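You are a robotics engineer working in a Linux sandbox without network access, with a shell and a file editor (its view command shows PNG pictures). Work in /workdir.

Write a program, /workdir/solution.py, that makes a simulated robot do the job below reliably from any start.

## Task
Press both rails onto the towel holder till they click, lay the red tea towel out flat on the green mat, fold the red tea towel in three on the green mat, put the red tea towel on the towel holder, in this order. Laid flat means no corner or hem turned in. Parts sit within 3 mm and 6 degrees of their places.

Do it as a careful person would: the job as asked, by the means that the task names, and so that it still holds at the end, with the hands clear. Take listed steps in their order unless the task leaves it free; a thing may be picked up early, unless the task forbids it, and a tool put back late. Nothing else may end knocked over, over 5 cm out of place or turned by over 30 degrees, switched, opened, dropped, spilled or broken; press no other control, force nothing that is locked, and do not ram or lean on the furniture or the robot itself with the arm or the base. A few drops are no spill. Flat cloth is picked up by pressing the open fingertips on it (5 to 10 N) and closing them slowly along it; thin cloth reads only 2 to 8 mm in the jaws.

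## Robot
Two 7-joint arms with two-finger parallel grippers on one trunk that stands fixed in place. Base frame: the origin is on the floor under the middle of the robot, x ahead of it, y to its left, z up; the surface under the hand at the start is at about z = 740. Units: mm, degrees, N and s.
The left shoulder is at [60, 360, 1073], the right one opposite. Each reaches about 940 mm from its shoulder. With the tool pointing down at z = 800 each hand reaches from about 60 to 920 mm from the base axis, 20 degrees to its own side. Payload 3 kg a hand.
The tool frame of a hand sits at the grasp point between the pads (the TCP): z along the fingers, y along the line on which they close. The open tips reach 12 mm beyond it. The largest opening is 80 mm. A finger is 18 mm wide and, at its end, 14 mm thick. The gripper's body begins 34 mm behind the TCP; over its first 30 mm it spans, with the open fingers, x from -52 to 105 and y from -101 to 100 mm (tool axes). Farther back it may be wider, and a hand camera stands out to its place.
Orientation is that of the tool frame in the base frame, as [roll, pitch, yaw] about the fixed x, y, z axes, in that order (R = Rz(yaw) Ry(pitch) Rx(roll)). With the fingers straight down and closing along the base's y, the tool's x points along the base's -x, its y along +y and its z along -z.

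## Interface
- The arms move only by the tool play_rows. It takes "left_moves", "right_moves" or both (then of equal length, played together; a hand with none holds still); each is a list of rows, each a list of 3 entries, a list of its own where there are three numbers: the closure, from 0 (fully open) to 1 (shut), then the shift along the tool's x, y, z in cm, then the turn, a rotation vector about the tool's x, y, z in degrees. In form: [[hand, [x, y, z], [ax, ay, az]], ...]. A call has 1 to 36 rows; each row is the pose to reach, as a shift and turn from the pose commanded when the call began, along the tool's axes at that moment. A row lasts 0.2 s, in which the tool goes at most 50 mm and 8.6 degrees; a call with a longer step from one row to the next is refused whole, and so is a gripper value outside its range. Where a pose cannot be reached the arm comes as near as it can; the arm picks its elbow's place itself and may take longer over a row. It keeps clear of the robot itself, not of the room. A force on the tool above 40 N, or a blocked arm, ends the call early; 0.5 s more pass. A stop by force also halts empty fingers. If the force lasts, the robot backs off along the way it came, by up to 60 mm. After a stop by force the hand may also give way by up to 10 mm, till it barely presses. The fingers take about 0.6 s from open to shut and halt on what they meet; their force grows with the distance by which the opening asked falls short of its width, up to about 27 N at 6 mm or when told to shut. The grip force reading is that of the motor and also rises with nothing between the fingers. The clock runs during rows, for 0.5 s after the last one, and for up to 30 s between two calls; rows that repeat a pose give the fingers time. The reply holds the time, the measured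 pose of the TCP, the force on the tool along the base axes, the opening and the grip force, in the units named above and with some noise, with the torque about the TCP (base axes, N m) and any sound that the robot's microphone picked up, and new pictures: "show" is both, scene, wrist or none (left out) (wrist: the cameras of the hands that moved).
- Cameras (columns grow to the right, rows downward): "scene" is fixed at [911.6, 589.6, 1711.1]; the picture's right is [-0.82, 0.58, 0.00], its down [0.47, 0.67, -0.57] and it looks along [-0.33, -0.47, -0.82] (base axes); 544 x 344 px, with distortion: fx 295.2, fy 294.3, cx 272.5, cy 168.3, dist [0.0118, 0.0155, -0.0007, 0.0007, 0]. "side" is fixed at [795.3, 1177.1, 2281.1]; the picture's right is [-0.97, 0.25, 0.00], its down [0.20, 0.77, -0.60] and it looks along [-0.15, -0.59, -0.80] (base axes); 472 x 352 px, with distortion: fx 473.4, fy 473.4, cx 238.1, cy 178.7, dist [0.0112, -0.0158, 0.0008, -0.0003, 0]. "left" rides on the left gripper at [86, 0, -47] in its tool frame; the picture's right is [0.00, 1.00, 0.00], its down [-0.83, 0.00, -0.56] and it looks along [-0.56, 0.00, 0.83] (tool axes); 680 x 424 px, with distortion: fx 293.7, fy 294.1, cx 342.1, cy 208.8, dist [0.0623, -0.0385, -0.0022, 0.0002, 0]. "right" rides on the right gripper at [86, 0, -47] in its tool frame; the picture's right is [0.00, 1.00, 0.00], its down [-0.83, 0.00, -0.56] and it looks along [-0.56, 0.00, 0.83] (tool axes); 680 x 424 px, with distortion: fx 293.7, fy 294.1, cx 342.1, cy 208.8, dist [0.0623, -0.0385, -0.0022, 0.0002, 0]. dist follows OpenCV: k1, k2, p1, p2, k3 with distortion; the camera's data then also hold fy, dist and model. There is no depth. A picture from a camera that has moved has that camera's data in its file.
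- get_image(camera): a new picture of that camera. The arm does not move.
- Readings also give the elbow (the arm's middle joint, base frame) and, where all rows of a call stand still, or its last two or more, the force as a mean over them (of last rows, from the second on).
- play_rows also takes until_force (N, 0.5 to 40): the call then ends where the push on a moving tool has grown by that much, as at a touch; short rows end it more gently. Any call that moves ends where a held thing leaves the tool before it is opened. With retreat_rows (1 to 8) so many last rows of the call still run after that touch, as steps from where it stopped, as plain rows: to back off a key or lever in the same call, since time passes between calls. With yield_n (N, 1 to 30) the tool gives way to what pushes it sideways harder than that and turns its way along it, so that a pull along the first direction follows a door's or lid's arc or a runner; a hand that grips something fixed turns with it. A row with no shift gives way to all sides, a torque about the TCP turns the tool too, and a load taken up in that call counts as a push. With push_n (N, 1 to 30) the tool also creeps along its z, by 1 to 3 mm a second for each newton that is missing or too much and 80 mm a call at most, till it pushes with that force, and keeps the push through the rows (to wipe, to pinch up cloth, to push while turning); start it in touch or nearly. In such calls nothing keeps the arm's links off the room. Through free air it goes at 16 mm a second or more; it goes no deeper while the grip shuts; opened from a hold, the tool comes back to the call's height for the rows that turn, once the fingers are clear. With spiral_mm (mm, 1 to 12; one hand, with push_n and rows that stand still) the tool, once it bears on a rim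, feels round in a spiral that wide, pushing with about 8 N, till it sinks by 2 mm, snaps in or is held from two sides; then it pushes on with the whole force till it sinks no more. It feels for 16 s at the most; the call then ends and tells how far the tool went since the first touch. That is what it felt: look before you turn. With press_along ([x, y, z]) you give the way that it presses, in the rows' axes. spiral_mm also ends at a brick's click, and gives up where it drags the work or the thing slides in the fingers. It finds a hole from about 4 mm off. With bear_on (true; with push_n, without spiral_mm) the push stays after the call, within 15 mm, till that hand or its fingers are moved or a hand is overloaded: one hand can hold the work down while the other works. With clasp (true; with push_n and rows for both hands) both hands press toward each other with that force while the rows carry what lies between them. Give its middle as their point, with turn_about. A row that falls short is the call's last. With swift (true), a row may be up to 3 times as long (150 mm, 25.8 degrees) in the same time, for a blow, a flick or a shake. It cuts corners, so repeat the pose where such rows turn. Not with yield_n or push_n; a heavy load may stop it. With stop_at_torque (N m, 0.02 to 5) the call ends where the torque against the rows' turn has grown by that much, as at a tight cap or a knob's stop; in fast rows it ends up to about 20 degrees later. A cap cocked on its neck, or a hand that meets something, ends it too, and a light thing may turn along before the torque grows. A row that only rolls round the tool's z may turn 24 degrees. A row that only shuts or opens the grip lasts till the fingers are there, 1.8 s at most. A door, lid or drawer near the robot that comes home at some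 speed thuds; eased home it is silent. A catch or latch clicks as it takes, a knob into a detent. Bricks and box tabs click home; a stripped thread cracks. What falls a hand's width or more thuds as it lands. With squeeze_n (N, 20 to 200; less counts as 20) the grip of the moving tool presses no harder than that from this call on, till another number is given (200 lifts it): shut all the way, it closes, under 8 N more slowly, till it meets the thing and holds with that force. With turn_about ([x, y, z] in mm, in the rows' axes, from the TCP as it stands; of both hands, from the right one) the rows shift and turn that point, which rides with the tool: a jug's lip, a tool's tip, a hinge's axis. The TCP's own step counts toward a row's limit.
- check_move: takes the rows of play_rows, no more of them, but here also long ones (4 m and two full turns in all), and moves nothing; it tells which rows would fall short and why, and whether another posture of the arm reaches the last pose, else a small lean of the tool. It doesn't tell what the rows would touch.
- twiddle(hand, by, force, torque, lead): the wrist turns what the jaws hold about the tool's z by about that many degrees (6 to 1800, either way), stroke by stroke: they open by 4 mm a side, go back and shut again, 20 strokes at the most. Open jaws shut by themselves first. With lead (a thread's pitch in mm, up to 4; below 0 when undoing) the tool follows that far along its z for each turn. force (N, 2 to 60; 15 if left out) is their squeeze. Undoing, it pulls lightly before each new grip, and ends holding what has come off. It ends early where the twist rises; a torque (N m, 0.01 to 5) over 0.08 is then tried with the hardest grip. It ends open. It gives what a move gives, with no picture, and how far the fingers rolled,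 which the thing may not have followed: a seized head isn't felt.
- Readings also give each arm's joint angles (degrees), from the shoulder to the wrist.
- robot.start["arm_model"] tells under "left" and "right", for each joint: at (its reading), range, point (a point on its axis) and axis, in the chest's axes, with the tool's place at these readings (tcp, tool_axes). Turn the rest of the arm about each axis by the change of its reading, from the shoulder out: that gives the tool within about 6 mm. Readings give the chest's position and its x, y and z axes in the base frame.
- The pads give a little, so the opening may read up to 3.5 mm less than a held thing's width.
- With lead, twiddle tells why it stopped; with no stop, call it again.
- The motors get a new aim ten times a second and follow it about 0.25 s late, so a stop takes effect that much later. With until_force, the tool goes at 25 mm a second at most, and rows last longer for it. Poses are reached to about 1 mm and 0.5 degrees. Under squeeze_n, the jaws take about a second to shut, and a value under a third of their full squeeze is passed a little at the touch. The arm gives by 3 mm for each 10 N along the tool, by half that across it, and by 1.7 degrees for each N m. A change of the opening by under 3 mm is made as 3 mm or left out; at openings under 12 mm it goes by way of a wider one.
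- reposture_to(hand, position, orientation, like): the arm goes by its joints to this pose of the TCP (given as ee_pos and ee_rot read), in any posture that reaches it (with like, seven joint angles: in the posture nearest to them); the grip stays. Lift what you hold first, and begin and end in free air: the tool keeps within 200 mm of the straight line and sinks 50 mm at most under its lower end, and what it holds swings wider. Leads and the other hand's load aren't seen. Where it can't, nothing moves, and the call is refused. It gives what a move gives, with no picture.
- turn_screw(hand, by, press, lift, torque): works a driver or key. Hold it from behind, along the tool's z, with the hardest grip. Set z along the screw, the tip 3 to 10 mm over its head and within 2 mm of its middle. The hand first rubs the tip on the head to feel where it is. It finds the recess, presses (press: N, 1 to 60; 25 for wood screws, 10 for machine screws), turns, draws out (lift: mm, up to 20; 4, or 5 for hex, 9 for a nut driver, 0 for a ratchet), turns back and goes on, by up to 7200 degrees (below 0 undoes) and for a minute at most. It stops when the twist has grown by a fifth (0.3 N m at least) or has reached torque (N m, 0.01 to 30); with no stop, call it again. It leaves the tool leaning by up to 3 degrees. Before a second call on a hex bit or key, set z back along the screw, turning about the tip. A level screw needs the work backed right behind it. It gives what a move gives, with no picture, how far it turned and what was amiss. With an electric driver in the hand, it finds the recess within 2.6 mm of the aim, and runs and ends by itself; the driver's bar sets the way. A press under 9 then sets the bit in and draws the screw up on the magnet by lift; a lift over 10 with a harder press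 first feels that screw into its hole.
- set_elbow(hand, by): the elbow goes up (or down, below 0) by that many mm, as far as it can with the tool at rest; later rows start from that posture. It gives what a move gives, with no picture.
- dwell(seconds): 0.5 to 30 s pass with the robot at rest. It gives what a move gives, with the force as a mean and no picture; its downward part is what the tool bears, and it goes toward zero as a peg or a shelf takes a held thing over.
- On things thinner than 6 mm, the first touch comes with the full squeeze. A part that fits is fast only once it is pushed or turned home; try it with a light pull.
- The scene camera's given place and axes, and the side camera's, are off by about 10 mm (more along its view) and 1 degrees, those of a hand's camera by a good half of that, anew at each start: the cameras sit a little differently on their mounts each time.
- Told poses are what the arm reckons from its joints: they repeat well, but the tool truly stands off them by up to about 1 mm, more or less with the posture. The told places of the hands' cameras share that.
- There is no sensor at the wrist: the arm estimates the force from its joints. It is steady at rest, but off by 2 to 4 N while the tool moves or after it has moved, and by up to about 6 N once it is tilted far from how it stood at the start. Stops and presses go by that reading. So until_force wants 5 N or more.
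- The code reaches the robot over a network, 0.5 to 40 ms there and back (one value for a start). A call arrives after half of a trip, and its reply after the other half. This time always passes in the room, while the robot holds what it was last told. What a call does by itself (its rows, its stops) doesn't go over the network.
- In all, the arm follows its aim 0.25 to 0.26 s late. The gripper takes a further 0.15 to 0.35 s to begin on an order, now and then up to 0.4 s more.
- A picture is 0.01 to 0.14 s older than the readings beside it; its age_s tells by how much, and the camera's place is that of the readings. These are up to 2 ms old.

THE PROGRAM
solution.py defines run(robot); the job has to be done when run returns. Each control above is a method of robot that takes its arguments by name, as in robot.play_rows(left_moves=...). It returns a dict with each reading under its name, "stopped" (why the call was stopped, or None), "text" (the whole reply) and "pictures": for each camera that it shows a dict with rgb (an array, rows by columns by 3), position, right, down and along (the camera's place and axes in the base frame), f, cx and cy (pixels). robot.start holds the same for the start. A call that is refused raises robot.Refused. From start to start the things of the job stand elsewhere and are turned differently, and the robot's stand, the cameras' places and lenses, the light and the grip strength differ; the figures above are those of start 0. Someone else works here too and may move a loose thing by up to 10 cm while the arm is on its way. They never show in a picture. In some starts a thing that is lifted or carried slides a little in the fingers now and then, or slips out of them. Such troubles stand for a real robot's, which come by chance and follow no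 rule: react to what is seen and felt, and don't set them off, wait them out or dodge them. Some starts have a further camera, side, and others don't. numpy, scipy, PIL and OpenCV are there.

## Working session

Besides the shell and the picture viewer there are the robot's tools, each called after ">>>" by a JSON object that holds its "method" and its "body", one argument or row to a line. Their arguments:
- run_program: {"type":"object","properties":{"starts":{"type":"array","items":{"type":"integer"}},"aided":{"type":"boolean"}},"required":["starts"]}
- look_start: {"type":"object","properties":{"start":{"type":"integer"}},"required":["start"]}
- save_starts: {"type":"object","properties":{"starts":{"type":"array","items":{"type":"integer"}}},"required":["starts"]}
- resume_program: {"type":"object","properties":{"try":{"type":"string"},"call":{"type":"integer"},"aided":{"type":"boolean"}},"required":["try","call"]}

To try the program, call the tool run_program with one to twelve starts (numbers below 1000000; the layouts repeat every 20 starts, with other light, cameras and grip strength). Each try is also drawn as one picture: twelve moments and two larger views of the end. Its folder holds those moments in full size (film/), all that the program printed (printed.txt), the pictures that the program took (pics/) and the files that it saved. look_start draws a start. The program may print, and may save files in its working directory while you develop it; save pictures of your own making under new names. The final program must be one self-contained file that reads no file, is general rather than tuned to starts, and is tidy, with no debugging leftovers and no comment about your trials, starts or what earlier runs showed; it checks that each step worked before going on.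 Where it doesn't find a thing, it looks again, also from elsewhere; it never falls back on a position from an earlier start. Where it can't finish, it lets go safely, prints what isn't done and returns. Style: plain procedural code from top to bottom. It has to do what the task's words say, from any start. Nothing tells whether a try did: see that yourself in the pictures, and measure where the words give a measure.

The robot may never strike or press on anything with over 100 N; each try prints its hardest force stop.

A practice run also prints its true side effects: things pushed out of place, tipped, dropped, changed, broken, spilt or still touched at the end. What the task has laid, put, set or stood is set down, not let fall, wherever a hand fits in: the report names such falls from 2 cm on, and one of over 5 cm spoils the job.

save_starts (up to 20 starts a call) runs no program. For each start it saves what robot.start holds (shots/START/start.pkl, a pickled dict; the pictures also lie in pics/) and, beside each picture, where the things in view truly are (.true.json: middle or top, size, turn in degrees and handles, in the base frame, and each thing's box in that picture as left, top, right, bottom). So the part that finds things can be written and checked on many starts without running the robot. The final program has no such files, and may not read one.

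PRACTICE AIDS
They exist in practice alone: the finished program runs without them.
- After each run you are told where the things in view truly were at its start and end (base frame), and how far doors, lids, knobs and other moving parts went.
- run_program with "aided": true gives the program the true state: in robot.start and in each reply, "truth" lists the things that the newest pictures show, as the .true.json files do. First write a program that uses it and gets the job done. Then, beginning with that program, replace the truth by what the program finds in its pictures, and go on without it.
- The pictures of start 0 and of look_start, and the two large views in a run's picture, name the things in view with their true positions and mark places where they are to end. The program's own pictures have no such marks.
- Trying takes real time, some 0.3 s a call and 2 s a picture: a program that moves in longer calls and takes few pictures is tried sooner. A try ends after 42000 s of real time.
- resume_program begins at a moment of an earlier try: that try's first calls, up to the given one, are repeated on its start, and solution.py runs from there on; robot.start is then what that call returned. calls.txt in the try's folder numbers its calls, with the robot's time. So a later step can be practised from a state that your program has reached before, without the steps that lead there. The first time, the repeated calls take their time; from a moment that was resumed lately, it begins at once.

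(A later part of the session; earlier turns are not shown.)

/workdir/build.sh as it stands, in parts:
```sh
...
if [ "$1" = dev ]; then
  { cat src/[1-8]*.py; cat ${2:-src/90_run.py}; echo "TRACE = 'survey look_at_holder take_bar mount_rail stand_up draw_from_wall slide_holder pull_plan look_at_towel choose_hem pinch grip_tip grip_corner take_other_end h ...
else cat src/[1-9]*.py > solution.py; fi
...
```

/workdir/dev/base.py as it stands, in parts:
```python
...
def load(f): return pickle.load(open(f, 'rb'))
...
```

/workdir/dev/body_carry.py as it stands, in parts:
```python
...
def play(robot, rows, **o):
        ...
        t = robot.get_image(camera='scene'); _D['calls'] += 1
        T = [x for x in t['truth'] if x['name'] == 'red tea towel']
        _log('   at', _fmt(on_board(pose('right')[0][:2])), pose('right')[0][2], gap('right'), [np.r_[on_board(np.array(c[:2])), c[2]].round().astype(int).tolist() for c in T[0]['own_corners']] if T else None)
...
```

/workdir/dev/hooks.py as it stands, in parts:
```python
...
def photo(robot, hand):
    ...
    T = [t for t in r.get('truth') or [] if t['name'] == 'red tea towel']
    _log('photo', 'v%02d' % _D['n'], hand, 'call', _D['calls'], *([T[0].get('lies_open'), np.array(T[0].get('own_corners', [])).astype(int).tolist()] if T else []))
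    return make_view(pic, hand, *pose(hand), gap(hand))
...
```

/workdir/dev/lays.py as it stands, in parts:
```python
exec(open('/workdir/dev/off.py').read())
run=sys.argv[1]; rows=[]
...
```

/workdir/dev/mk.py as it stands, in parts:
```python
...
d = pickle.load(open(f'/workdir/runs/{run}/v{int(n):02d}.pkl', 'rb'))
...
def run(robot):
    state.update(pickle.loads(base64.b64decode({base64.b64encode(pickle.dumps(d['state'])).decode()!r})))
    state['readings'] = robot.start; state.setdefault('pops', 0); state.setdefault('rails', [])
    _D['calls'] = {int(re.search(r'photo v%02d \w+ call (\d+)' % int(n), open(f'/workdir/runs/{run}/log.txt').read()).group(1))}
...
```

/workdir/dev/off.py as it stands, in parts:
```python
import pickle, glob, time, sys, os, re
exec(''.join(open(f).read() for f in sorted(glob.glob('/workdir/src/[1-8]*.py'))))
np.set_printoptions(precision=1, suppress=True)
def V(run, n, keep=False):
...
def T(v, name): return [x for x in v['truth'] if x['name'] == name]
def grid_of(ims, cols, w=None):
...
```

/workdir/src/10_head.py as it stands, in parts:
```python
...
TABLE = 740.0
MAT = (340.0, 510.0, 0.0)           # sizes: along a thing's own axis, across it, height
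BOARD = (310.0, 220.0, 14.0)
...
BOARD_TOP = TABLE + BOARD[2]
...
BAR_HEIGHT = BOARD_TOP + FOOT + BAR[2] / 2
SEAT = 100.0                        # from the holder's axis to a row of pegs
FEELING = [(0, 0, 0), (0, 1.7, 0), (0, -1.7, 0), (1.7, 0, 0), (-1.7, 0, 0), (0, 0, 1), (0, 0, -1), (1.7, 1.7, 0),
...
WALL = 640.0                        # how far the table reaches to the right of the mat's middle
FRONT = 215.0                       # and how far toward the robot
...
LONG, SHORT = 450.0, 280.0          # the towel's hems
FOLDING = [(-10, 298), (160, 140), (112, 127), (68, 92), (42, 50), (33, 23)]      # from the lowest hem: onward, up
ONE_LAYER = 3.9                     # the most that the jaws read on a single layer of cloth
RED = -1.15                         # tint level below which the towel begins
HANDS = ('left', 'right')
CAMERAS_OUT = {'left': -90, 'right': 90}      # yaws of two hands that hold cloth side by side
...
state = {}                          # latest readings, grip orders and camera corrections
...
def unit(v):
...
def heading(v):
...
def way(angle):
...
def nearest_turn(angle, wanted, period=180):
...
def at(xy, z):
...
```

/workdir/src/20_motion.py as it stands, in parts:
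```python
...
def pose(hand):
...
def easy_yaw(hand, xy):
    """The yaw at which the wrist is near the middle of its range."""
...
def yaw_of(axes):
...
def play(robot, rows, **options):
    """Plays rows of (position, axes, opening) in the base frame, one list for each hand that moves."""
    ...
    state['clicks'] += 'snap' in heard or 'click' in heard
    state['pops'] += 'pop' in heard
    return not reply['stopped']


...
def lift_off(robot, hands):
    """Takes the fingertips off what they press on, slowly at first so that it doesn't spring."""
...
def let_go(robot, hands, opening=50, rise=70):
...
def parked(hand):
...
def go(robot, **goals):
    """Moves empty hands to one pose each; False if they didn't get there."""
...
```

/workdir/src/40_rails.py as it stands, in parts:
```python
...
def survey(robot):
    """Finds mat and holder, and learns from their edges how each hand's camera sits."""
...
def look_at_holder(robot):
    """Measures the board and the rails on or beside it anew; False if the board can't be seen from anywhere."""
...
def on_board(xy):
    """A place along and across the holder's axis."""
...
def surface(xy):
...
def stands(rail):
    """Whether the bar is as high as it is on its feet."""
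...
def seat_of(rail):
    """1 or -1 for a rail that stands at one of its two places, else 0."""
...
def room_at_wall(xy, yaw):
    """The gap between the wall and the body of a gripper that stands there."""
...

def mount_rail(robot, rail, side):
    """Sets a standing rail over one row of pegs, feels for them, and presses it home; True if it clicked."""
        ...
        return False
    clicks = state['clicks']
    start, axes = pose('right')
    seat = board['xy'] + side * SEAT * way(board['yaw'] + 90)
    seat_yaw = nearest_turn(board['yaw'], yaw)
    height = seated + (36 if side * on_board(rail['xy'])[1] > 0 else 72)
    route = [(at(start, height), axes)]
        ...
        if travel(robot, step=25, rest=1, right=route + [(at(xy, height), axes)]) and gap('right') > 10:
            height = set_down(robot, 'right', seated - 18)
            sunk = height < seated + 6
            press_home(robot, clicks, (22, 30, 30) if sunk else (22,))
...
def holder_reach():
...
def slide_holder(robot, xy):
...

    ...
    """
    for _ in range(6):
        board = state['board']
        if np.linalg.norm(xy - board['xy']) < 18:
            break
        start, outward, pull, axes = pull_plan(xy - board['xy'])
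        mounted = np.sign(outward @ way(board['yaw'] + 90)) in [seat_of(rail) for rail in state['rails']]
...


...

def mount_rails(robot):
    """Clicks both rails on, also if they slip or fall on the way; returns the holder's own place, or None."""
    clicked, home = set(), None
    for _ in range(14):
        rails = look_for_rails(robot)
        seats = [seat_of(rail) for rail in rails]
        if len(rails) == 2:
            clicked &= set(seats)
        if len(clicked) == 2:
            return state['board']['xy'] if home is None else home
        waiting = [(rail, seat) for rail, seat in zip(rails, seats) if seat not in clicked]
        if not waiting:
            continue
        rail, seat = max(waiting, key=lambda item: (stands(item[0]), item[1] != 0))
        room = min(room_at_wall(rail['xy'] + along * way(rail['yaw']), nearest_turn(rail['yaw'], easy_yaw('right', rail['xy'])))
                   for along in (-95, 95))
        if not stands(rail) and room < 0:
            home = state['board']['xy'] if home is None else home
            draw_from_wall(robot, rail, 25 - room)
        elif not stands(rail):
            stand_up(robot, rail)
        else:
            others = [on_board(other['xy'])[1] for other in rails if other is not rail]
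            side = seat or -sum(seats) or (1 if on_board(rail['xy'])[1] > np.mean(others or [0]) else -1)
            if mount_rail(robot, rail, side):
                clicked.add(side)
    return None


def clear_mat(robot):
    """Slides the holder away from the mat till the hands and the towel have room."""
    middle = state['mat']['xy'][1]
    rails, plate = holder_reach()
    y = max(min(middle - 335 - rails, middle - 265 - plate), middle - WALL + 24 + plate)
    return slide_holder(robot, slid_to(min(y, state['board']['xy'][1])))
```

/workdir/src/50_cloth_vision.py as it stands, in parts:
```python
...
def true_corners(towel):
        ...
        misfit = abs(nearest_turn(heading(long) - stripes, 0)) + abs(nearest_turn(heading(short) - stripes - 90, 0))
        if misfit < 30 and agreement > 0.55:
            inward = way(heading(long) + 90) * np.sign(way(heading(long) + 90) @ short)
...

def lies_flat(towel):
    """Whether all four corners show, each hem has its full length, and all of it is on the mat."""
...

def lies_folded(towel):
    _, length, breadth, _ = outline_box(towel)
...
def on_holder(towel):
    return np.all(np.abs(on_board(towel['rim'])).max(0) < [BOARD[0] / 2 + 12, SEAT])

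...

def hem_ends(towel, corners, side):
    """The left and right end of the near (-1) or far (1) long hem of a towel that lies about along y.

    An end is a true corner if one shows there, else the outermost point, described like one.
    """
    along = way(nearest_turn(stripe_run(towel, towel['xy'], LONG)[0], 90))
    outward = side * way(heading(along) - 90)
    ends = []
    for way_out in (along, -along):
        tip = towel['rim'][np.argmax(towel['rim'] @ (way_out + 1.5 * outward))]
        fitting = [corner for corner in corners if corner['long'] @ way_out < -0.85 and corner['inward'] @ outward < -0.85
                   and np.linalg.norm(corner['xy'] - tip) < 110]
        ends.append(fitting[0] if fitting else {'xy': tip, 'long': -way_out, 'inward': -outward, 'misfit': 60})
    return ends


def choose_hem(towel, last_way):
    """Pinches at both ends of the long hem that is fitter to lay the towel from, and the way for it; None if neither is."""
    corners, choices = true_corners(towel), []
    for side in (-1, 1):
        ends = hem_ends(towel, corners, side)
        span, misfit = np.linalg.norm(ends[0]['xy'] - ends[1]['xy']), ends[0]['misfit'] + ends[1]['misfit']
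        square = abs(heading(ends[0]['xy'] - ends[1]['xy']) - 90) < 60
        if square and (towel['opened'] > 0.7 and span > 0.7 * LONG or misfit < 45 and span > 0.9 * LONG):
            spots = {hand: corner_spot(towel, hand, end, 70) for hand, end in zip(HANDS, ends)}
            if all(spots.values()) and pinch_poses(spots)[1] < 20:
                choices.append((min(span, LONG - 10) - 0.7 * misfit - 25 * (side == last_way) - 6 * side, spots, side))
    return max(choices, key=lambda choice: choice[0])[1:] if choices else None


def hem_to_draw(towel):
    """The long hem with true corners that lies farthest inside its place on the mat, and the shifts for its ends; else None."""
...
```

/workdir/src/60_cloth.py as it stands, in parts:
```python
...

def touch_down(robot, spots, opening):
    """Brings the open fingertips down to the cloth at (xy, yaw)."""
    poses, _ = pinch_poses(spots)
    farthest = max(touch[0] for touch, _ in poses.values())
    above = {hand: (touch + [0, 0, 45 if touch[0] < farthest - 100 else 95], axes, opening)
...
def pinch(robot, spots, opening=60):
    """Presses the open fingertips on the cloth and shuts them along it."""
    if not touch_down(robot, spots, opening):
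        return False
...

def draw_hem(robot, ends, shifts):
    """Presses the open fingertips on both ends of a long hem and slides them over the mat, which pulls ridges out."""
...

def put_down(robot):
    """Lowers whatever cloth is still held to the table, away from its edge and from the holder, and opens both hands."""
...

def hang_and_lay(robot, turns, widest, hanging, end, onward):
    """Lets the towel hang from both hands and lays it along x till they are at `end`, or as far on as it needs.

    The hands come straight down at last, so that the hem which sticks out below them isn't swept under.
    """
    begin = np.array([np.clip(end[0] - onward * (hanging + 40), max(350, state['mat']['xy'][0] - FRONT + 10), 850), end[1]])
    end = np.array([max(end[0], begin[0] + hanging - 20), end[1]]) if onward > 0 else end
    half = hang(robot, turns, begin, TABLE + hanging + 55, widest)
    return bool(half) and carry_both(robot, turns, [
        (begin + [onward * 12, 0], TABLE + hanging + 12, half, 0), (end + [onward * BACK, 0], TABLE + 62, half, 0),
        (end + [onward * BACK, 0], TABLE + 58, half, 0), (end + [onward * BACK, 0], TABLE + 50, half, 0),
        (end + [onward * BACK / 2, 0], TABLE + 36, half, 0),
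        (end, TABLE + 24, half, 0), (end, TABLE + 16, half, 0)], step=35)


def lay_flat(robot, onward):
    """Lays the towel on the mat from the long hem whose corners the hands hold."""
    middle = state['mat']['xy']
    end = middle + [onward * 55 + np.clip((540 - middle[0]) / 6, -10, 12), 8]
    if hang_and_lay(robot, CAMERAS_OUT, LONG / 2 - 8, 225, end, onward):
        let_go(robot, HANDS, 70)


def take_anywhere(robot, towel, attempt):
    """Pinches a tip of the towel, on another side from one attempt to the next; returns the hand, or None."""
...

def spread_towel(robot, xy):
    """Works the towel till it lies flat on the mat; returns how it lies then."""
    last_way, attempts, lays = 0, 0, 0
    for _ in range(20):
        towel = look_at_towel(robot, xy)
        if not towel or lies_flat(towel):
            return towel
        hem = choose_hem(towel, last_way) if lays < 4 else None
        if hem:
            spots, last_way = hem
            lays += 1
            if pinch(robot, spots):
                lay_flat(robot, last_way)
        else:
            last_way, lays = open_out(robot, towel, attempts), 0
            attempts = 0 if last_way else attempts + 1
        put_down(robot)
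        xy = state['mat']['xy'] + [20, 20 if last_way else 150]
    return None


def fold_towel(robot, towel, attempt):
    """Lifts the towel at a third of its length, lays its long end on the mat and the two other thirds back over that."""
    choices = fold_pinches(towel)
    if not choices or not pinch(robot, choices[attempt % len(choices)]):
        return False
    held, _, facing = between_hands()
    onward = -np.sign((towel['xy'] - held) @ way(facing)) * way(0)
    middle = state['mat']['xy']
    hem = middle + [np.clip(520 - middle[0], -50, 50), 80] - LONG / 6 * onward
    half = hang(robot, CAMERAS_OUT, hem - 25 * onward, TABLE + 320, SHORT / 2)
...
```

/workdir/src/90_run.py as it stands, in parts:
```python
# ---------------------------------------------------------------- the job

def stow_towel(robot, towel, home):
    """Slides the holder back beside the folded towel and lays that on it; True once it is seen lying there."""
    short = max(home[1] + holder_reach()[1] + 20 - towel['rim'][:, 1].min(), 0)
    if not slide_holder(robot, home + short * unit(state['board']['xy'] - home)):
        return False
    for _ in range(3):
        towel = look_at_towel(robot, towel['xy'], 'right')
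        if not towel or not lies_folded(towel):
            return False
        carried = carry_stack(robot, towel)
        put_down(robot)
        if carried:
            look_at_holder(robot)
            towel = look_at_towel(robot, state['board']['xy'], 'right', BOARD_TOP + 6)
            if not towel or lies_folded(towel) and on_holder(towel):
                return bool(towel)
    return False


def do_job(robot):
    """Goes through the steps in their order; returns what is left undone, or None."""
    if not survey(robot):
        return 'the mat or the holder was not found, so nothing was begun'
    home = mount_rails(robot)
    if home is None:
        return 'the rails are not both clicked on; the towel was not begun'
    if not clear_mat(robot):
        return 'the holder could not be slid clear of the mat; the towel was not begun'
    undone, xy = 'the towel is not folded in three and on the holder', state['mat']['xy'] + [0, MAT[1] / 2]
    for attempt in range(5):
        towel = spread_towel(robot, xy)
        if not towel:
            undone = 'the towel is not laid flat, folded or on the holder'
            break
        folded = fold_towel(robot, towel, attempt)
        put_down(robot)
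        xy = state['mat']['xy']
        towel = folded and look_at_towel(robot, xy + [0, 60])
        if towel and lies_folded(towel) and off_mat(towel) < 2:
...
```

View /tmp/a.png

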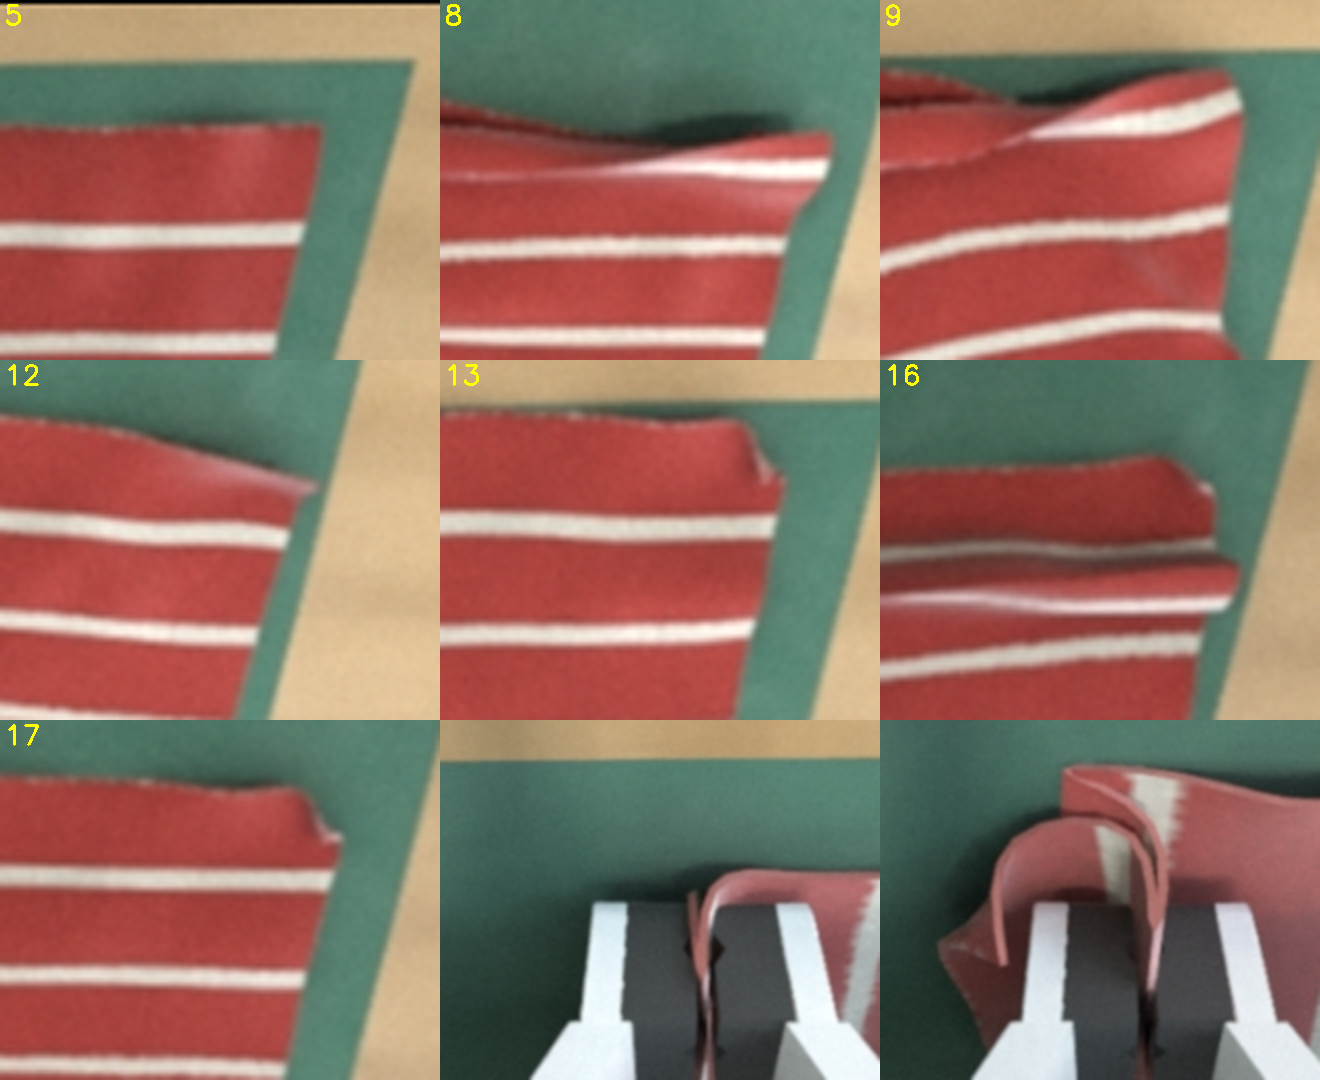

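```bash
cd /workdir; python3 - <<'E'
import glob,re,ast
for f in sorted(glob.glob('runs/0[12]*/log.txt')):
    L=open(f).read().splitlines(); out=[]
    for i,l in enumerate(L):
        m=re.search(r'photo v(\d+) \w+ call \d+ ([\d.]+) (\[\[.*\]\])',l)
        if m and i+1<len(L) and '< look_at_towel' in L[i+1] and float(m.group(2))>0.7:
            c=ast.literal_eval(m.group(3)); out.append('%s:%s%s'%(m.group(1),m.group(2),''.join('^%d(%d)'%(k,p[2]) for k,p in enumerate(c) if p[2]>749)))
    if len(out)>1: print(f[5:-8],' '.join(out))
E
```

```text
013_start0 48:0.9 49:0.82
013_start14 17:0.73^0(750)^2(751) 18:0.87^0(754) 19:0.88 20:0.94 21:0.84
013_start19 21:0.84^3(750) 22:0.82^3(750) 23:0.87^3(753) 24:0.75 29:0.95 30:0.88 31:0.77
013_start7 48:0.91 49:0.84
013_start8 27:0.75 49:0.75
016_start14 02:0.92 03:0.97 04:0.98
020_start20 54:0.82 55:0.75 57:0.84
020_start22 38:0.93^0(756)^1(756) 39:0.98^1(753) 65:0.94^0(753) 66:0.85^0(751) 67:0.87^0(750) 68:0.89
020_start24 43:0.87 44:0.9 45:0.88 46:0.83 48:0.87^1(752)^3(754) 49:0.91
020_start25 39:0.93 40:0.79^3(758) 41:0.72 43:0.74^0(751) 44:0.83
020_start27 20:0.79^2(755)^3(751) 21:0.8^3(752) 22:0.84 24:0.72 25:0.79^1(757) 27:0.98^3(755) 28:0.78^3(755) 31:0.94^1(755)^3(752) 32:0.9^1(755)^3(750)
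020_start30 20:0.71 26:0.82 27:0.88 28:0.89 29:0.93 30:0.92 31:0.88 32:0.88 33:0.81
020_start33 20:0.85^2(753) 21:0.96 25:0.71^3(758) 26:0.9 27:0.79 28:0.78 30:0.78^2(756) 31:0.76
020_start38 24:0.74^2(774) 25:0.89 26:0.84 28:0.92 29:0.88 30:0.87 32:0.88 35:0.91 36:0.88 38:0.77
```

```bash
cd /workdir; cat > /tmp/z.py <<'E'
exec(open('/workdir/dev/off.py').read())
ims=[]
for run,n in (('020_start22',38),('020_start22',39),('020_start22',65),('020_start27',27),('020_start27',31),('020_start27',32),('013_start19',22),('013_start19',23),('020_start33',21),('013_start19',29),('020_start30',29),('020_start24',49)):
    v=V(run,n); im=np.array(v['rgb'][...,::-1])[0:300,110:570].copy(); cv2.putText(im,run[4:]+' %d %.2f'%(n,T(v,'red tea towel')[0]['lies_open']),(4,290),0,.7,(0,255,255),2); ims.append(im)
grid_of(ims,4)
E
python3 /tmp/z.py
```

```text
(no output)
```

View /tmp/a.png

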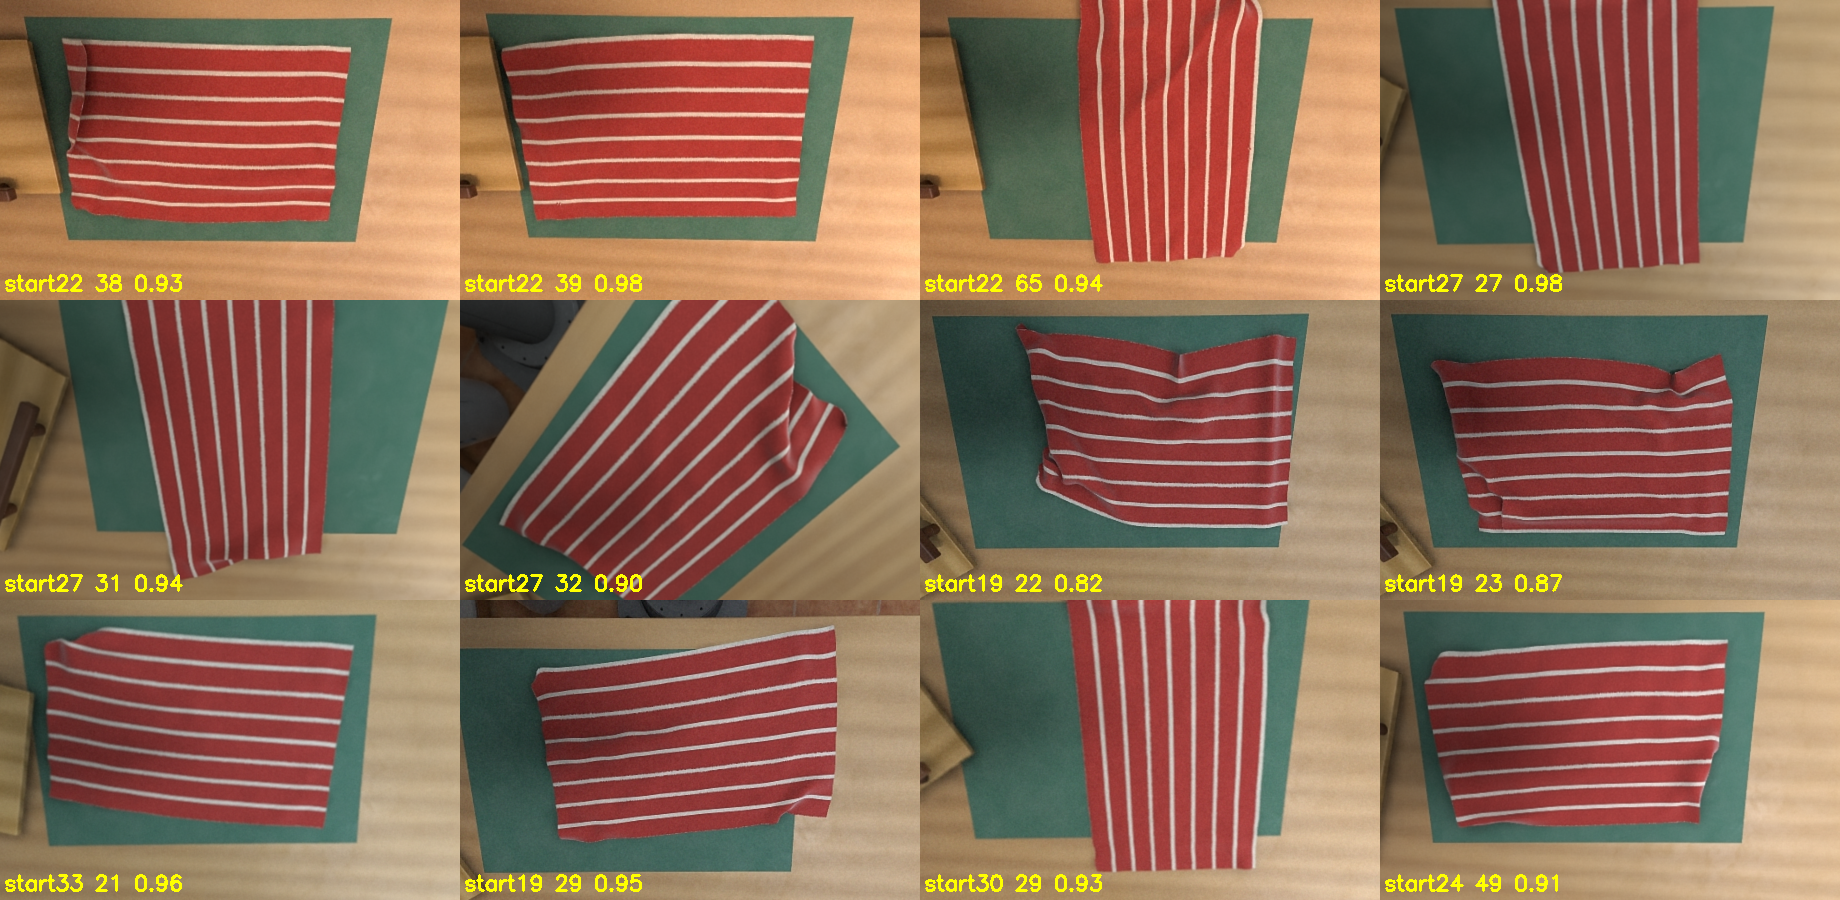

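```bash
cd /workdir; cp -r src dev/src_044; python3 - <<'E'
def edit(p, *pairs):
    s=open('/workdir/src/'+p).read()
    for a,b in pairs:
        if isinstance(a,tuple):
            i=s.index(a[0]); j=s.index(a[1],i) if a[1] else len(s); s=s[:i]+b+s[j:]
        else:
            assert s.count(a)==1,(p,a); s=s.replace(a,b)
    open('/workdir/src/'+p,'w').write(s)
open('/workdir/dev/edit.py','w').write('''def edit(p, *pairs):
    s=open('/workdir/src/'+p).read()
    for a,b in pairs:
        if isinstance(a,tuple):
            i=s.index(a[0]); j=s.index(a[1],i) if a[1] else len(s); s=s[:i]+b+s[j:]
        else:
            assert s.count(a)==1,(p,a); s=s.replace(a,b)
    open('/workdir/src/'+p,'w').write(s)
''')
edit('10_head.py', ("RED = -1.15", "KINKED, MISSING = 30, 60            # misfits given to a corner that lacks only its tip, and to one that doesn't show\nRED = -1.15"))
edit('50_cloth_vision.py',
 ("if misfit < 30 and", "if misfit < KINKED and"),
 (('def lies_flat(','def lies_folded('), '''def hem_ends(towel, corners, side):
    """The left and right end of the near (-1) or far (1) long hem of a towel that lies about along y.

    An end is a true corner if one shows there, else the outermost point, described like one.
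    """
    along = way(nearest_turn(stripe_run(towel, towel['xy'], LONG)[0], 90))
    outward = side * way(heading(along) - 90)
    ends = []
    for way_out in (along, -along):
        tip = towel['rim'][np.argmax(towel['rim'] @ (way_out + 1.5 * outward))]
        fitting = [corner for corner in corners if corner['long'] @ way_out < -0.85 and corner['inward'] @ outward < -0.85
                   and np.linalg.norm(corner['xy'] - tip) < 110]
        near = towel['rim'][np.linalg.norm(towel['rim'] - tip, axis=1) < 55]
        squared = sum(axis * (near @ axis).max() for axis in (way_out, outward))
        xy, misfit = (squared, KINKED) if np.linalg.norm(near - squared, axis=1).min() < 19 else (tip, MISSING)
        ends.append(fitting[0] if fitting else {'xy': xy, 'long': -way_out, 'inward': -outward, 'misfit': misfit, 'white': None})
    return ends


def lies_flat(towel, kinks):
    """Whether all four corners show, that many at most with a kinked tip, each hem is whole, and all is on the mat."""
    corners = true_corners(towel)
    ends = hem_ends(towel, corners, -1) + hem_ends(towel, corners, 1)
    spans = sorted(np.linalg.norm(a['xy'] - b['xy']) for a, b in itertools.combinations(ends, 2))
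    misfits = [end['misfit'] for end in ends]
    return (MISSING not in misfits and misfits.count(KINKED) <= kinks and spans[0] > SHORT - 22 and spans[2] > LONG - 20
            and towel['opened'] > 0.915 and off_mat(towel) < 2)


'''),
 ("[BOARD[0] / 2 + 12, SEAT]", "[BOARD[0] / 2 + 25, SEAT]"))
s=open('/workdir/src/50_cloth_vision.py').read()
i=s.rindex('def hem_ends('); j=s.index('def choose_hem(')
open('/workdir/src/50_cloth_vision.py','w').write(s[:i]+s[j:])
edit('50_cloth_vision.py',
 (('def hem_to_draw(',None), '''def hem_to_draw(towel, last_way):
    """Where to press on the long hem that lies farthest inside its place on the mat, and the shifts to take it there.

    The hem that was let go last may be turned under, so it counts only if its two corners show the same stripe.
    """
    mat, corners, choices = state['mat'], true_corners(towel), []
    for side in (-1, 1):
        ends = hem_ends(towel, corners, side)
        hem = ends[0]['xy'] - ends[1]['xy']
        whole = np.linalg.norm(hem) > LONG - 25 and abs(heading(hem) - 90) < 20 and max(end['misfit'] for end in ends) < MISSING
        if whole and (side == -last_way or ends[0]['white'] == ends[1]['white'] is not None):
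            place = mat['xy'] + side * (SHORT / 2 + 4) * way(mat['yaw'])
            shifts = {hand: place + out * np.linalg.norm(hem) / 2 * way(mat['yaw'] + 90) - end['xy']
                      for hand, end, out in zip(HANDS, ends, (1, -1))}
            spots = {hand: (end['xy'] + 62 * end['long'] + 12 * end['inward'], heading(hem) - 90) for hand, end in zip(HANDS, ends)}
            room = side * np.mean([shift[0] for shift in shifts.values()])
            if room > 8 and towel['opened'] > 0.7:
                choices.append((room + 30 * (side == -last_way), spots, shifts))
    return max(choices, key=lambda choice: choice[0])[1:] if choices else None


def fold_pinches(towel):
    """Pairs of pinches at both long hems, a third of the way along them, the easiest first."""
    middle, length, _, angle = outline_box(towel)
    across, choices = way(nearest_turn(angle + 90, 0)), []
    for third in (middle - length / 6 * way(angle), middle + length / 6 * way(angle)):
        strip = (towel['points'][np.abs((towel['points'] - third) @ way(angle)) < 5] - third) @ across
        near, far = third + strip.min() * across, third + strip.max() * across
        for order in (1, -1):
            spots = {hand: pinch_spot(towel, hand, xy + 10 * way_in, heading(way_in))
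                     for hand, (xy, way_in) in zip(HANDS[::order], ((near, across), (far, -across)))}
            if all(spots.values()):
                choices.append((pinch_poses(spots)[1] + order * (near[1] + far[1]) / 200, spots))
    return [spots for _, spots in sorted(choices, key=lambda choice: choice[0])]


'''))
edit('60_cloth.py',
 ('''def touch_down(robot, spots, opening):
    """Brings the open fingertips down to the cloth at (xy, yaw)."""
    poses, _ = pinch_poses(spots)
''','''def touch_down(robot, poses, opening):
    """Brings the open fingertips down to these poses on the cloth."""
'''),
 ("if not touch_down(robot, spots, opening):","if not touch_down(robot, pinch_poses(spots)[0], opening):"),
 (('def draw_hem(','def put_down('), '''def draw_hem(robot, spots, shifts):
    """Presses the open fingertips on a hem and slides it over the mat, which pulls the ridges out of the towel."""
    lasts, _ = pinch_poses({hand: (xy + shifts[hand], yaw) for hand, (xy, yaw) in spots.items()})
    if touch_down(robot, {hand: (last - at(shifts[hand], 0), axes) for hand, (last, axes) in lasts.items()}, 60):
        steps = np.r_[0, 0, 0, 0, np.linspace(0.05, 1, 9), 1]
        play(robot, {hand: [(pose(hand)[0] + s * at(shift, 0), pose(hand)[1], 60) for s in steps]
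                     for hand, shift in shifts.items()}, push_n=7)
    lift_off(robot, HANDS)


'''),
 (('def hang_and_lay(','def take_anywhere('), '''def hang_and_lay(robot, turns, widest, hanging, end, onward):
    """Lets the towel hang from both hands and lays it along x till they are at `end`, or as far on as it needs.

    The hands come down a little backward at last, so that the hem which sticks out below them falls outward.
    """
    begin = np.array([np.clip(end[0] - onward * (hanging + 30), max(350, state['mat']['xy'][0] - FRONT + 10), 850), end[1]])
    end = np.array([max(end[0], begin[0] + hanging - 14), end[1]]) if onward > 0 else end
    half = hang(robot, turns, begin, TABLE + hanging + 55, widest)
    route = [(begin + [onward * 12, 0], TABLE + hanging + 12, half, 0)]
    route += [(end + [onward * past, 0], TABLE + height, half, 0) for past, height in LANDING]
    return bool(half) and carry_both(robot, turns, route, step=35)


def lay_flat(robot, onward):
    """Lays the towel on the mat from the long hem whose corners the hands hold."""
    middle = state['mat']['xy']
    if hang_and_lay(robot, CAMERAS_OUT, LONG / 2 - 8, 225, np.array([max(middle[0] + onward * 100, 375), middle[1]]), onward):
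        let_go(robot, HANDS, 70)


'''),
 (('def spread_towel(','def fold_towel('), '''def spread_towel(robot, xy):
    """Works the towel till it lies flat on the mat; returns how it lies then."""
    last_way, attempts, lays, draws = 0, 0, 0, 0
    for _ in range(36):
        towel = look_at_towel(robot, xy)
        if not towel or lies_flat(towel, lays // 2):
            return towel
        if state['board']['xy'][1] > clear_place()[1] + 35 and np.linalg.norm(towel['xy'] - state['board']['xy']) > 200:
            if not move_holder(robot, clear_place()):
                break
            continue
        drawing = hem_to_draw(towel, last_way) if draws < 2 else None
        hem = choose_hem(towel, last_way) if lays % 6 < 5 and not drawing else None
        if drawing:
            draw_hem(robot, *drawing)
            draws += 1
        elif hem:
            spots, last_way = hem
            lays, draws = lays + 1, 0
            if pinch(robot, spots, 56):
                lay_flat(robot, last_way)
        else:
            last_way, draws = open_out(robot, towel, attempts), 0
            attempts, lays = 0 if last_way else attempts + 1, lays + (last_way != 0 or lays % 6 == 5)
        put_down(robot)
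        xy = state['mat']['xy'] + [20, 20 if last_way or drawing else 150]
    return None


'''))
edit('10_head.py', ("ONE_LAYER = 3.9", "LANDING = [(14, 62), (14, 57), (13, 48), (9, 36), (4, 24), (0, 16)]                # from where a held hem lands: onward, up\nONE_LAYER = 3.9"))
edit('40_rails.py',
 (('def mount_rail(','    clicks = state'), '''def take_standing(robot, rail):
    yaw = nearest_turn(rail['yaw'], easy_yaw('right', rail['xy']))
    return take_bar(robot, 'right', rail, 0, yaw, SEATED - BOARD_TOP + surface(rail['xy']))


def mount_rail(robot, rail, side):
    """Sets a standing rail over one row of pegs, feels for them, and presses it home; True if it clicked."""
    board = state['board']
    if not take_standing(robot, rail):
        return False
'''),
 ("seat_yaw = nearest_turn(board['yaw'], yaw)","seat_yaw = nearest_turn(board['yaw'], yaw_of(axes))"),
 ("height = seated + (36","height = SEATED + (36"),
 ("height = set_down(robot, 'right', seated - 18)","height = set_down(robot, 'right', SEATED - 18)"),
 ("sunk = height < seated + 6","sunk = height < SEATED + 6"),
 ("        set_down(robot, 'right', seated - 18)","        set_down(robot, 'right', SEATED - 18)"),
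 ('''    for _ in range(6):
        board = state['board']
        if np.linalg.norm(xy - board['xy']) < 18:
            break
''','''    state.setdefault('home', state['board']['xy'])
    for _ in range(6):
        board = state['board']
        if np.linalg.norm(xy - board['xy']) < 18 or state['popped']:
            break
'''),
 (('def mount_rails(',None), '''def mount_rails(robot):
    """Clicks both rails on, also if they slip or fall on the way or have popped off again; True when both are on."""
    clicked = state['clicked']
    for _ in range(14):
        rails = look_for_rails(robot)
        seats = [seat_of(rail) for rail in rails]
        if len(rails) == 2:
            clicked &= set(seats)
        if state['popped']:
            state['popped'] = False
            for rail, seat in zip(rails, seats):
                if seat in clicked and take_standing(robot, rail):
                    press_home(robot, state['clicks'], (22, 30))
                    let_go(robot, ['right'], 44)
            continue
        if len(clicked) == 2:
            return True
        waiting = [(rail, seat) for rail, seat in zip(rails, seats) if seat not in clicked]
        if not waiting:
            continue
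        rail, seat = max(waiting, key=lambda item: (stands(item[0]), item[1] != 0))
        room = min(room_at_wall(rail['xy'] + along * way(rail['yaw']), nearest_turn(rail['yaw'], easy_yaw('right', rail['xy'])))
                   for along in (-95, 95))
        if not stands(rail) and room < 0:
            draw_from_wall(robot, rail, 25 - room)
        elif not stands(rail):
            stand_up(robot, rail)
        else:
            others = [on_board(other['xy'])[1] for other in rails if other is not rail]
            side = seat or -sum(seats) or (1 if on_board(rail['xy'])[1] > np.mean(others or [0]) else -1)
            if mount_rail(robot, rail, side):
                clicked.add(side)
    return False


def move_holder(robot, xy):
    """Slides the holder to a place and sees to it that its rails are still on."""
    for _ in range(4):
        if state['popped'] and not mount_rails(robot):
            break
        arrived = slide_holder(robot, xy)
        if not state['popped']:
            return arrived
    return False


def clear_place():
    """Where the holder leaves the hands and the towel room on the mat."""
    middle = state['mat']['xy'][1]
    rails, plate = holder_reach()
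    y = max(min(middle - 335 - rails, middle - 265 - plate), middle - WALL + 24 + plate)
    return slid_to(min(y, state['board']['xy'][1]))


'''))
edit('10_head.py', ("SEAT = 100.0 ", "SEATED = BAR_HEIGHT - 6             # the tool's height when it holds a mounted rail\nSEAT = 100.0 "))
edit('20_motion.py', ("state['pops'] += 'pop' in heard","state['popped'] |= 'pop' in heard"))
open('/workdir/src/90_run.py','w').write('''# ---------------------------------------------------------------- the job

def stow_towel(robot, towel):
    """Slides the holder back beside the folded towel and lays that on it; returns how the towel lies then."""
    short = max(state['home'][1] + holder_reach()[1] + 20 - towel['rim'][:, 1].min(), 0)
    if not move_holder(robot, state['home'] + short * unit(state['board']['xy'] - state['home'])):
        return None
    for _ in range(3):
        towel = look_at_towel(robot, towel['xy'], 'right')
        if not towel or not lies_folded(towel) or off_mat(towel) > 30:
            break
        carried = carry_stack(robot, towel)
        put_down(robot)
        if carried:
            look_at_holder(robot)
            return look_at_towel(robot, state['board']['xy'], 'right', BOARD_TOP + 6)
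    return towel


def do_job(robot):
    """Goes through the steps in their order; returns what is left undone, or None."""
    if not survey(robot):
        return 'the mat or the holder was not found, so nothing was begun'
    if not mount_rails(robot):
        return 'the rails are not both clicked on; the towel was not begun'
    if not move_holder(robot, clear_place()):
        return 'the holder could not be slid clear of the mat; the towel was not begun'
    undone, xy = 'the towel is not folded in three and on the holder', state['mat']['xy'] + [0, MAT[1] / 2]
    for attempt in range(5):
        towel = spread_towel(robot, xy)
        if not towel:
            undone = 'the towel is not laid flat, folded or on the holder'
            break
        folded = fold_towel(robot, towel, attempt)
        put_down(robot)
        xy = state['mat']['xy']
        towel = folded and look_at_towel(robot, xy + [0, 60])
        if towel and lies_folded(towel) and off_mat(towel) < 2:
            towel = stow_towel(robot, towel)
            if not towel:
                break
            if lies_folded(towel) and on_holder(towel):
                undone = None
                break
            xy = towel['xy']
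    astray = np.linalg.norm(state['board']['xy'] - state['home']) > 35
    if (astray or state['popped']) and not move_holder(robot, state['home'] if astray else state['board']['xy']):
        return (undone + '; ' if undone else '') + 'the holder is not back in its place with both rails on'
    return undone


def run(robot):
    state.clear()
    state.update(readings=robot.start, opening={hand: 80 for hand in HANDS}, clicks=0, clicked=set(), popped=False,
                 rails=[], tints={}, mount={hand: np.zeros(6) for hand in HANDS})
    try:
        undone = do_job(robot)
    except robot.Refused as refusal:
        undone = f'the job broke off at a refused move ({refusal})'
    put_down(robot)
    go(robot, **{hand: parked(hand) for hand in HANDS})
    print(f'Not done: {undone}.' if undone else 'Done: both rails clicked on, the towel folded in three and on the holder.')
''')
E
sed -i "s/state.setdefault('pops', 0)/state.setdefault('popped', False); state.setdefault('clicked', set([1, -1]))/" dev/mk.py
sed -i "s/choose_hem pinch/hem_to_draw draw_hem move_holder choose_hem pinch/" build.sh
cat > /tmp/z.py <<'E'
exec(open('/workdir/dev/off.py').read())
for run,ns in (('044_start14',(1,4,8,9,12,13,16,17)),('020_start22',(38,39)),('020_start33',(21,)),('013_start19',(29,)),('020_start24',(49,)),('016_start14',(2,3,4))):
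  for n in ns:
    v=V(run,n); state.setdefault('rails',[]); t=spot_towel(v); c=true_corners(t)
    e=hem_ends(t,c,-1)+hem_ends(t,c,1)
    print(run,n,T(v,'red tea towel')[0]['lies_open'],'%.3f'%t['opened'],[int(x['misfit']) for x in e],[x['white'] for x in e],[int(np.linalg.norm(e[a]['xy']-e[b]['xy'])) for a,b in ((0,1),(2,3),(0,2),(1,3))],lies_flat(t,0),lies_flat(t,1),[ (d:=hem_to_draw(t,w)) and np.round(d[1]['left']).tolist() for w in (1,-1)], 'mat yaw %.1f'%state['mat']['yaw'])
v=V('044_start14',1); t=spot_towel(v); print(fold_pinches(t))
E
python3 /tmp/z.py; cat dev/fake.py | head -60
```

```text
044_start14 1 0.98 0.929 [3, 3, 3, 9] [np.False_, np.False_, np.False_, np.True_] [441, 435, 261, 267] True True [[-20.0, 23.0], [-20.0, 23.0]] mat yaw 0.2
044_start14 4 0.87 0.843 [2, 5, 30, 10] [np.False_, np.False_, None, np.True_] [438, 437, 233, 246] False False [None, [60.0, -19.0]] mat yaw 0.2
044_start14 8 0.84 0.786 [18, 5, 17, 9] [np.True_, np.False_, np.False_, np.True_] [450, 430, 185, 253] False False [[-70.0, -10.0], [33.0, -14.0]] mat yaw 0.2
044_start14 9 0.88 0.837 [7, 5, 30, 6] [np.False_, np.False_, None, np.True_] [443, 432, 209, 271] False False [None, [105.0, -43.0]] mat yaw 0.2
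044_start14 12 0.86 0.801 [13, 1, 30, 2] [np.False_, np.False_, None, np.True_] [441, 448, 202, 249] False False [[-47.0, -21.0], [38.0, -21.0]] mat yaw 0.2
044_start14 13 0.94 0.902 [30, 3, 0, 3] [None, np.False_, np.False_, np.True_] [443, 435, 266, 249] False False [None, [46.0, -14.0]] mat yaw 0.2
044_start14 16 0.87 0.831 [60, 12, 8, 1] [None, np.False_, np.False_, np.True_] [428, 439, 220, 238] False False [None, [44.0, -25.0]] mat yaw 0.2
044_start14 17 0.98 0.931 [30, 2, 8, 2] [None, np.False_, np.False_, np.True_] [436, 435, 257, 268] False False [[-37.0, -10.0], None] mat yaw 0.2
020_start22 38 0.93 0.892 [0, 5, 3, 12] [np.True_, np.True_, np.False_, np.False_] [409, 436, 261, 247] False False [[15.0, 18.0], [15.0, 18.0]] mat yaw 0.1
020_start22 39 0.98 0.953 [2, 14, 5, 6] [np.True_, np.True_, np.False_, np.False_] [449, 447, 266, 255] False False [[1.0, 21.0], [23.0, 11.0]] mat yaw 0.1
020_start33 21 0.96 0.922 [1, 27, 2, 5] [np.True_, np.False_, np.False_, np.False_] [444, 439, 271, 222] False False [[-21.0, -3.0], [-2.0, 24.0]] mat yaw 0.5
013_start19 29 0.95 0.910 [1, 14, 22, 24] [np.True_, np.True_, np.False_, np.False_] [429, 428, 269, 249] False False [[71.0, -88.0], [71.0, -88.0]] mat yaw 0.0
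020_start24 49 0.91 0.883 [4, 60, 2, 2] [np.True_, None, np.False_, np.False_] [409, 389, 266, 256] False False [None, None] mat yaw 0.1
016_start14 2 0.92 0.862 [1, 5, 30, 11] [np.False_, np.False_, None, np.False_] [436, 400, 248, 252] False False [[-35.0, -28.0], [-35.0, -28.0]] mat yaw 0.2
016_start14 3 0.97 0.912 [2, 7, 4, 21] [np.False_, np.False_, np.False_, np.False_] [424, 430, 264, 252] False False [[23.0, 3.0], [23.0, 3.0]] mat yaw 0.2
016_start14 4 0.98 0.926 [2, 4, 4, 4] [np.False_, np.False_, np.False_, np.True_] [440, 434, 263, 269] True True [[-20.0, 23.0], [-20.0, 23.0]] mat yaw 0.2
[{'left': (array([ 511.5, -204.1]), np.float64(3.1489348411560054)), 'right': (array([ 757.5, -192.1]), np.float64(-176.851065158844))}, {'left': (array([507. , -57.1]), np.float64(3.1489348411560054)), 'right': (array([750. , -42.1]), np.float64(-176.851065158844))}, {'right': (array([507. , -57.1]), np.float64(3.1489348411560054)), 'left': (array([750. , -42.1]), np.float64(-176.851065158844))}]
exec(open('/workdir/dev/off.py').read())
REC=[]
def setpose(h,p,a,w):
    state['readings'][h+'_ee_pos']=list(p); state['readings'][h+'_ee_rot']=Rotation.from_matrix(a).as_euler('xyz',degrees=True); state['readings'][h+'_width']=max(w,3); state['opening'][h]=w
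def play(robot, rows, **o):
    n=len(next(iter(rows.values()))); g=[]; sp=[]; j7=[]
    for k in range(n):
        for h in rows: setpose(h,*rows[h][k])
        g.append(arm_gap(*[arm_shape(h,*pose(h))[1] for h in HANDS])); sp.append(min(spare_reach(h,*pose(h)) for h in rows))
    REC.append((n,round(min(g)),round(min(sp)))); return True
def raise_elbow(*a): pass
def fake_start(xy):
    state['readings']={}; REC.clear(); setpose('left',*viewpoint('left',xy,0,470)); setpose('right',*parked('right'))
def shifted(t,d):
    t=dict(t)
    for k in ('grid','rim','points','xy'): t[k]=t[k]+d
    return t
```

```bash
cd /workdir; cat > /tmp/z.py <<'E'
exec(open('/workdir/dev/off.py').read())
import random
R=[]
fs=sorted(glob.glob('/workdir/runs/020_*/v*.pkl'))+sorted(glob.glob('/workdir/runs/04[0-4]*/v*.pkl'))
for f in fs:
    run,n=f.split('/')[-2],int(f[-6:-4]) if f[-7]=='v' else int(f[-7:-4])
    d=pickle.load(open(f,'rb'))
    if 'mat' not in d['state'] or d['pose'][0][2]<950 or not d['truth']: continue
    tt=[x for x in d['truth'] if x['name']=='red tea towel']
    if not tt or tt[0].get('lies_open',0)<0.35 or 'own_corners' not in tt[0]: continue
    v=V(run,n); t=spot_towel(v)
    if not t: continue
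    C=np.array(tt[0]['own_corners'])[:,:2]
    for c in true_corners(t):
        k=np.linalg.norm(C-c['xy'],axis=1).argmin()
        if np.linalg.norm(C[k]-c['xy'])>14: continue
        edge=c['xy']+np.arange(-18,13,1.5)[:,None,None]*c['inward']+np.arange(10,36,3)[:,None]*c['long']
        R.append((k,c['white'],t['paleness'][cells_of(t,edge)].mean(1),np.nan_to_num(t['level'])[cells_of(t,edge)].mean(1)))
pickle.dump(R,open('/tmp/white.pkl','wb'))
for k in range(4): print(k,sum(r[0]==k for r in R),np.mean([r[1] for r in R if r[0]==k]))
E
time python3 /tmp/z.py; cat > /tmp/y.py <<'E'
import pickle,numpy as np
R=pickle.load(open('/tmp/white.pkl','rb')); o=np.arange(-18,13,1.5)
np.set_printoptions(precision=2,suppress=True,linewidth=200)
for name,f in (('old',lambda p:p[(o>=2)&(o<=6)].max()),('peak',lambda p:p[(o>=-7)&(o<=7)].max()-max(p[o<=-12].mean(),0)),('prom',lambda p:max(p[i]-max(p[:i].min(),0) for i in range(6,18)))):
    for lab in ((0,3),(1,2)): print(name,lab,np.percentile([f(r[2]) for r in R if r[0] in lab],[0,2,5,10,25,50,75,90,95,98,100]))
E
python3 /tmp/y.py
```

```text
0 85 0.7411764705882353
1 64 0.0
2 83 0.024096385542168676
3 65 0.8769230769230769
old (0, 3) [-0.12 -0.04  0.03  0.08  0.6   0.9   0.99  1.06  1.09  1.13  1.22]
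old (1, 2) [-0.14 -0.09 -0.03 -0.02 -0.01  0.02  0.06  0.1   0.16  0.27  1.19]
peak (0, 3) [-2.08 -1.97 -1.79 -1.37 -1.03 -0.02  0.47  0.58  0.64  0.7   0.72]
peak (1, 2) [-1.68 -0.26 -0.19 -0.14 -0.12 -0.07 -0.04 -0.01  0.    0.25  0.81]
prom (0, 3) [-0.01  0.34  0.39  0.45  0.52  0.6   0.63  0.72  0.81  0.85  1.02]
prom (1, 2) [-0.04 -0.02 -0.02 -0.01 -0.01  0.    0.01  0.05  0.34  0.48  0.98]
real	0m17.718s
user	0m30.944s
sys	0m3.009s
```

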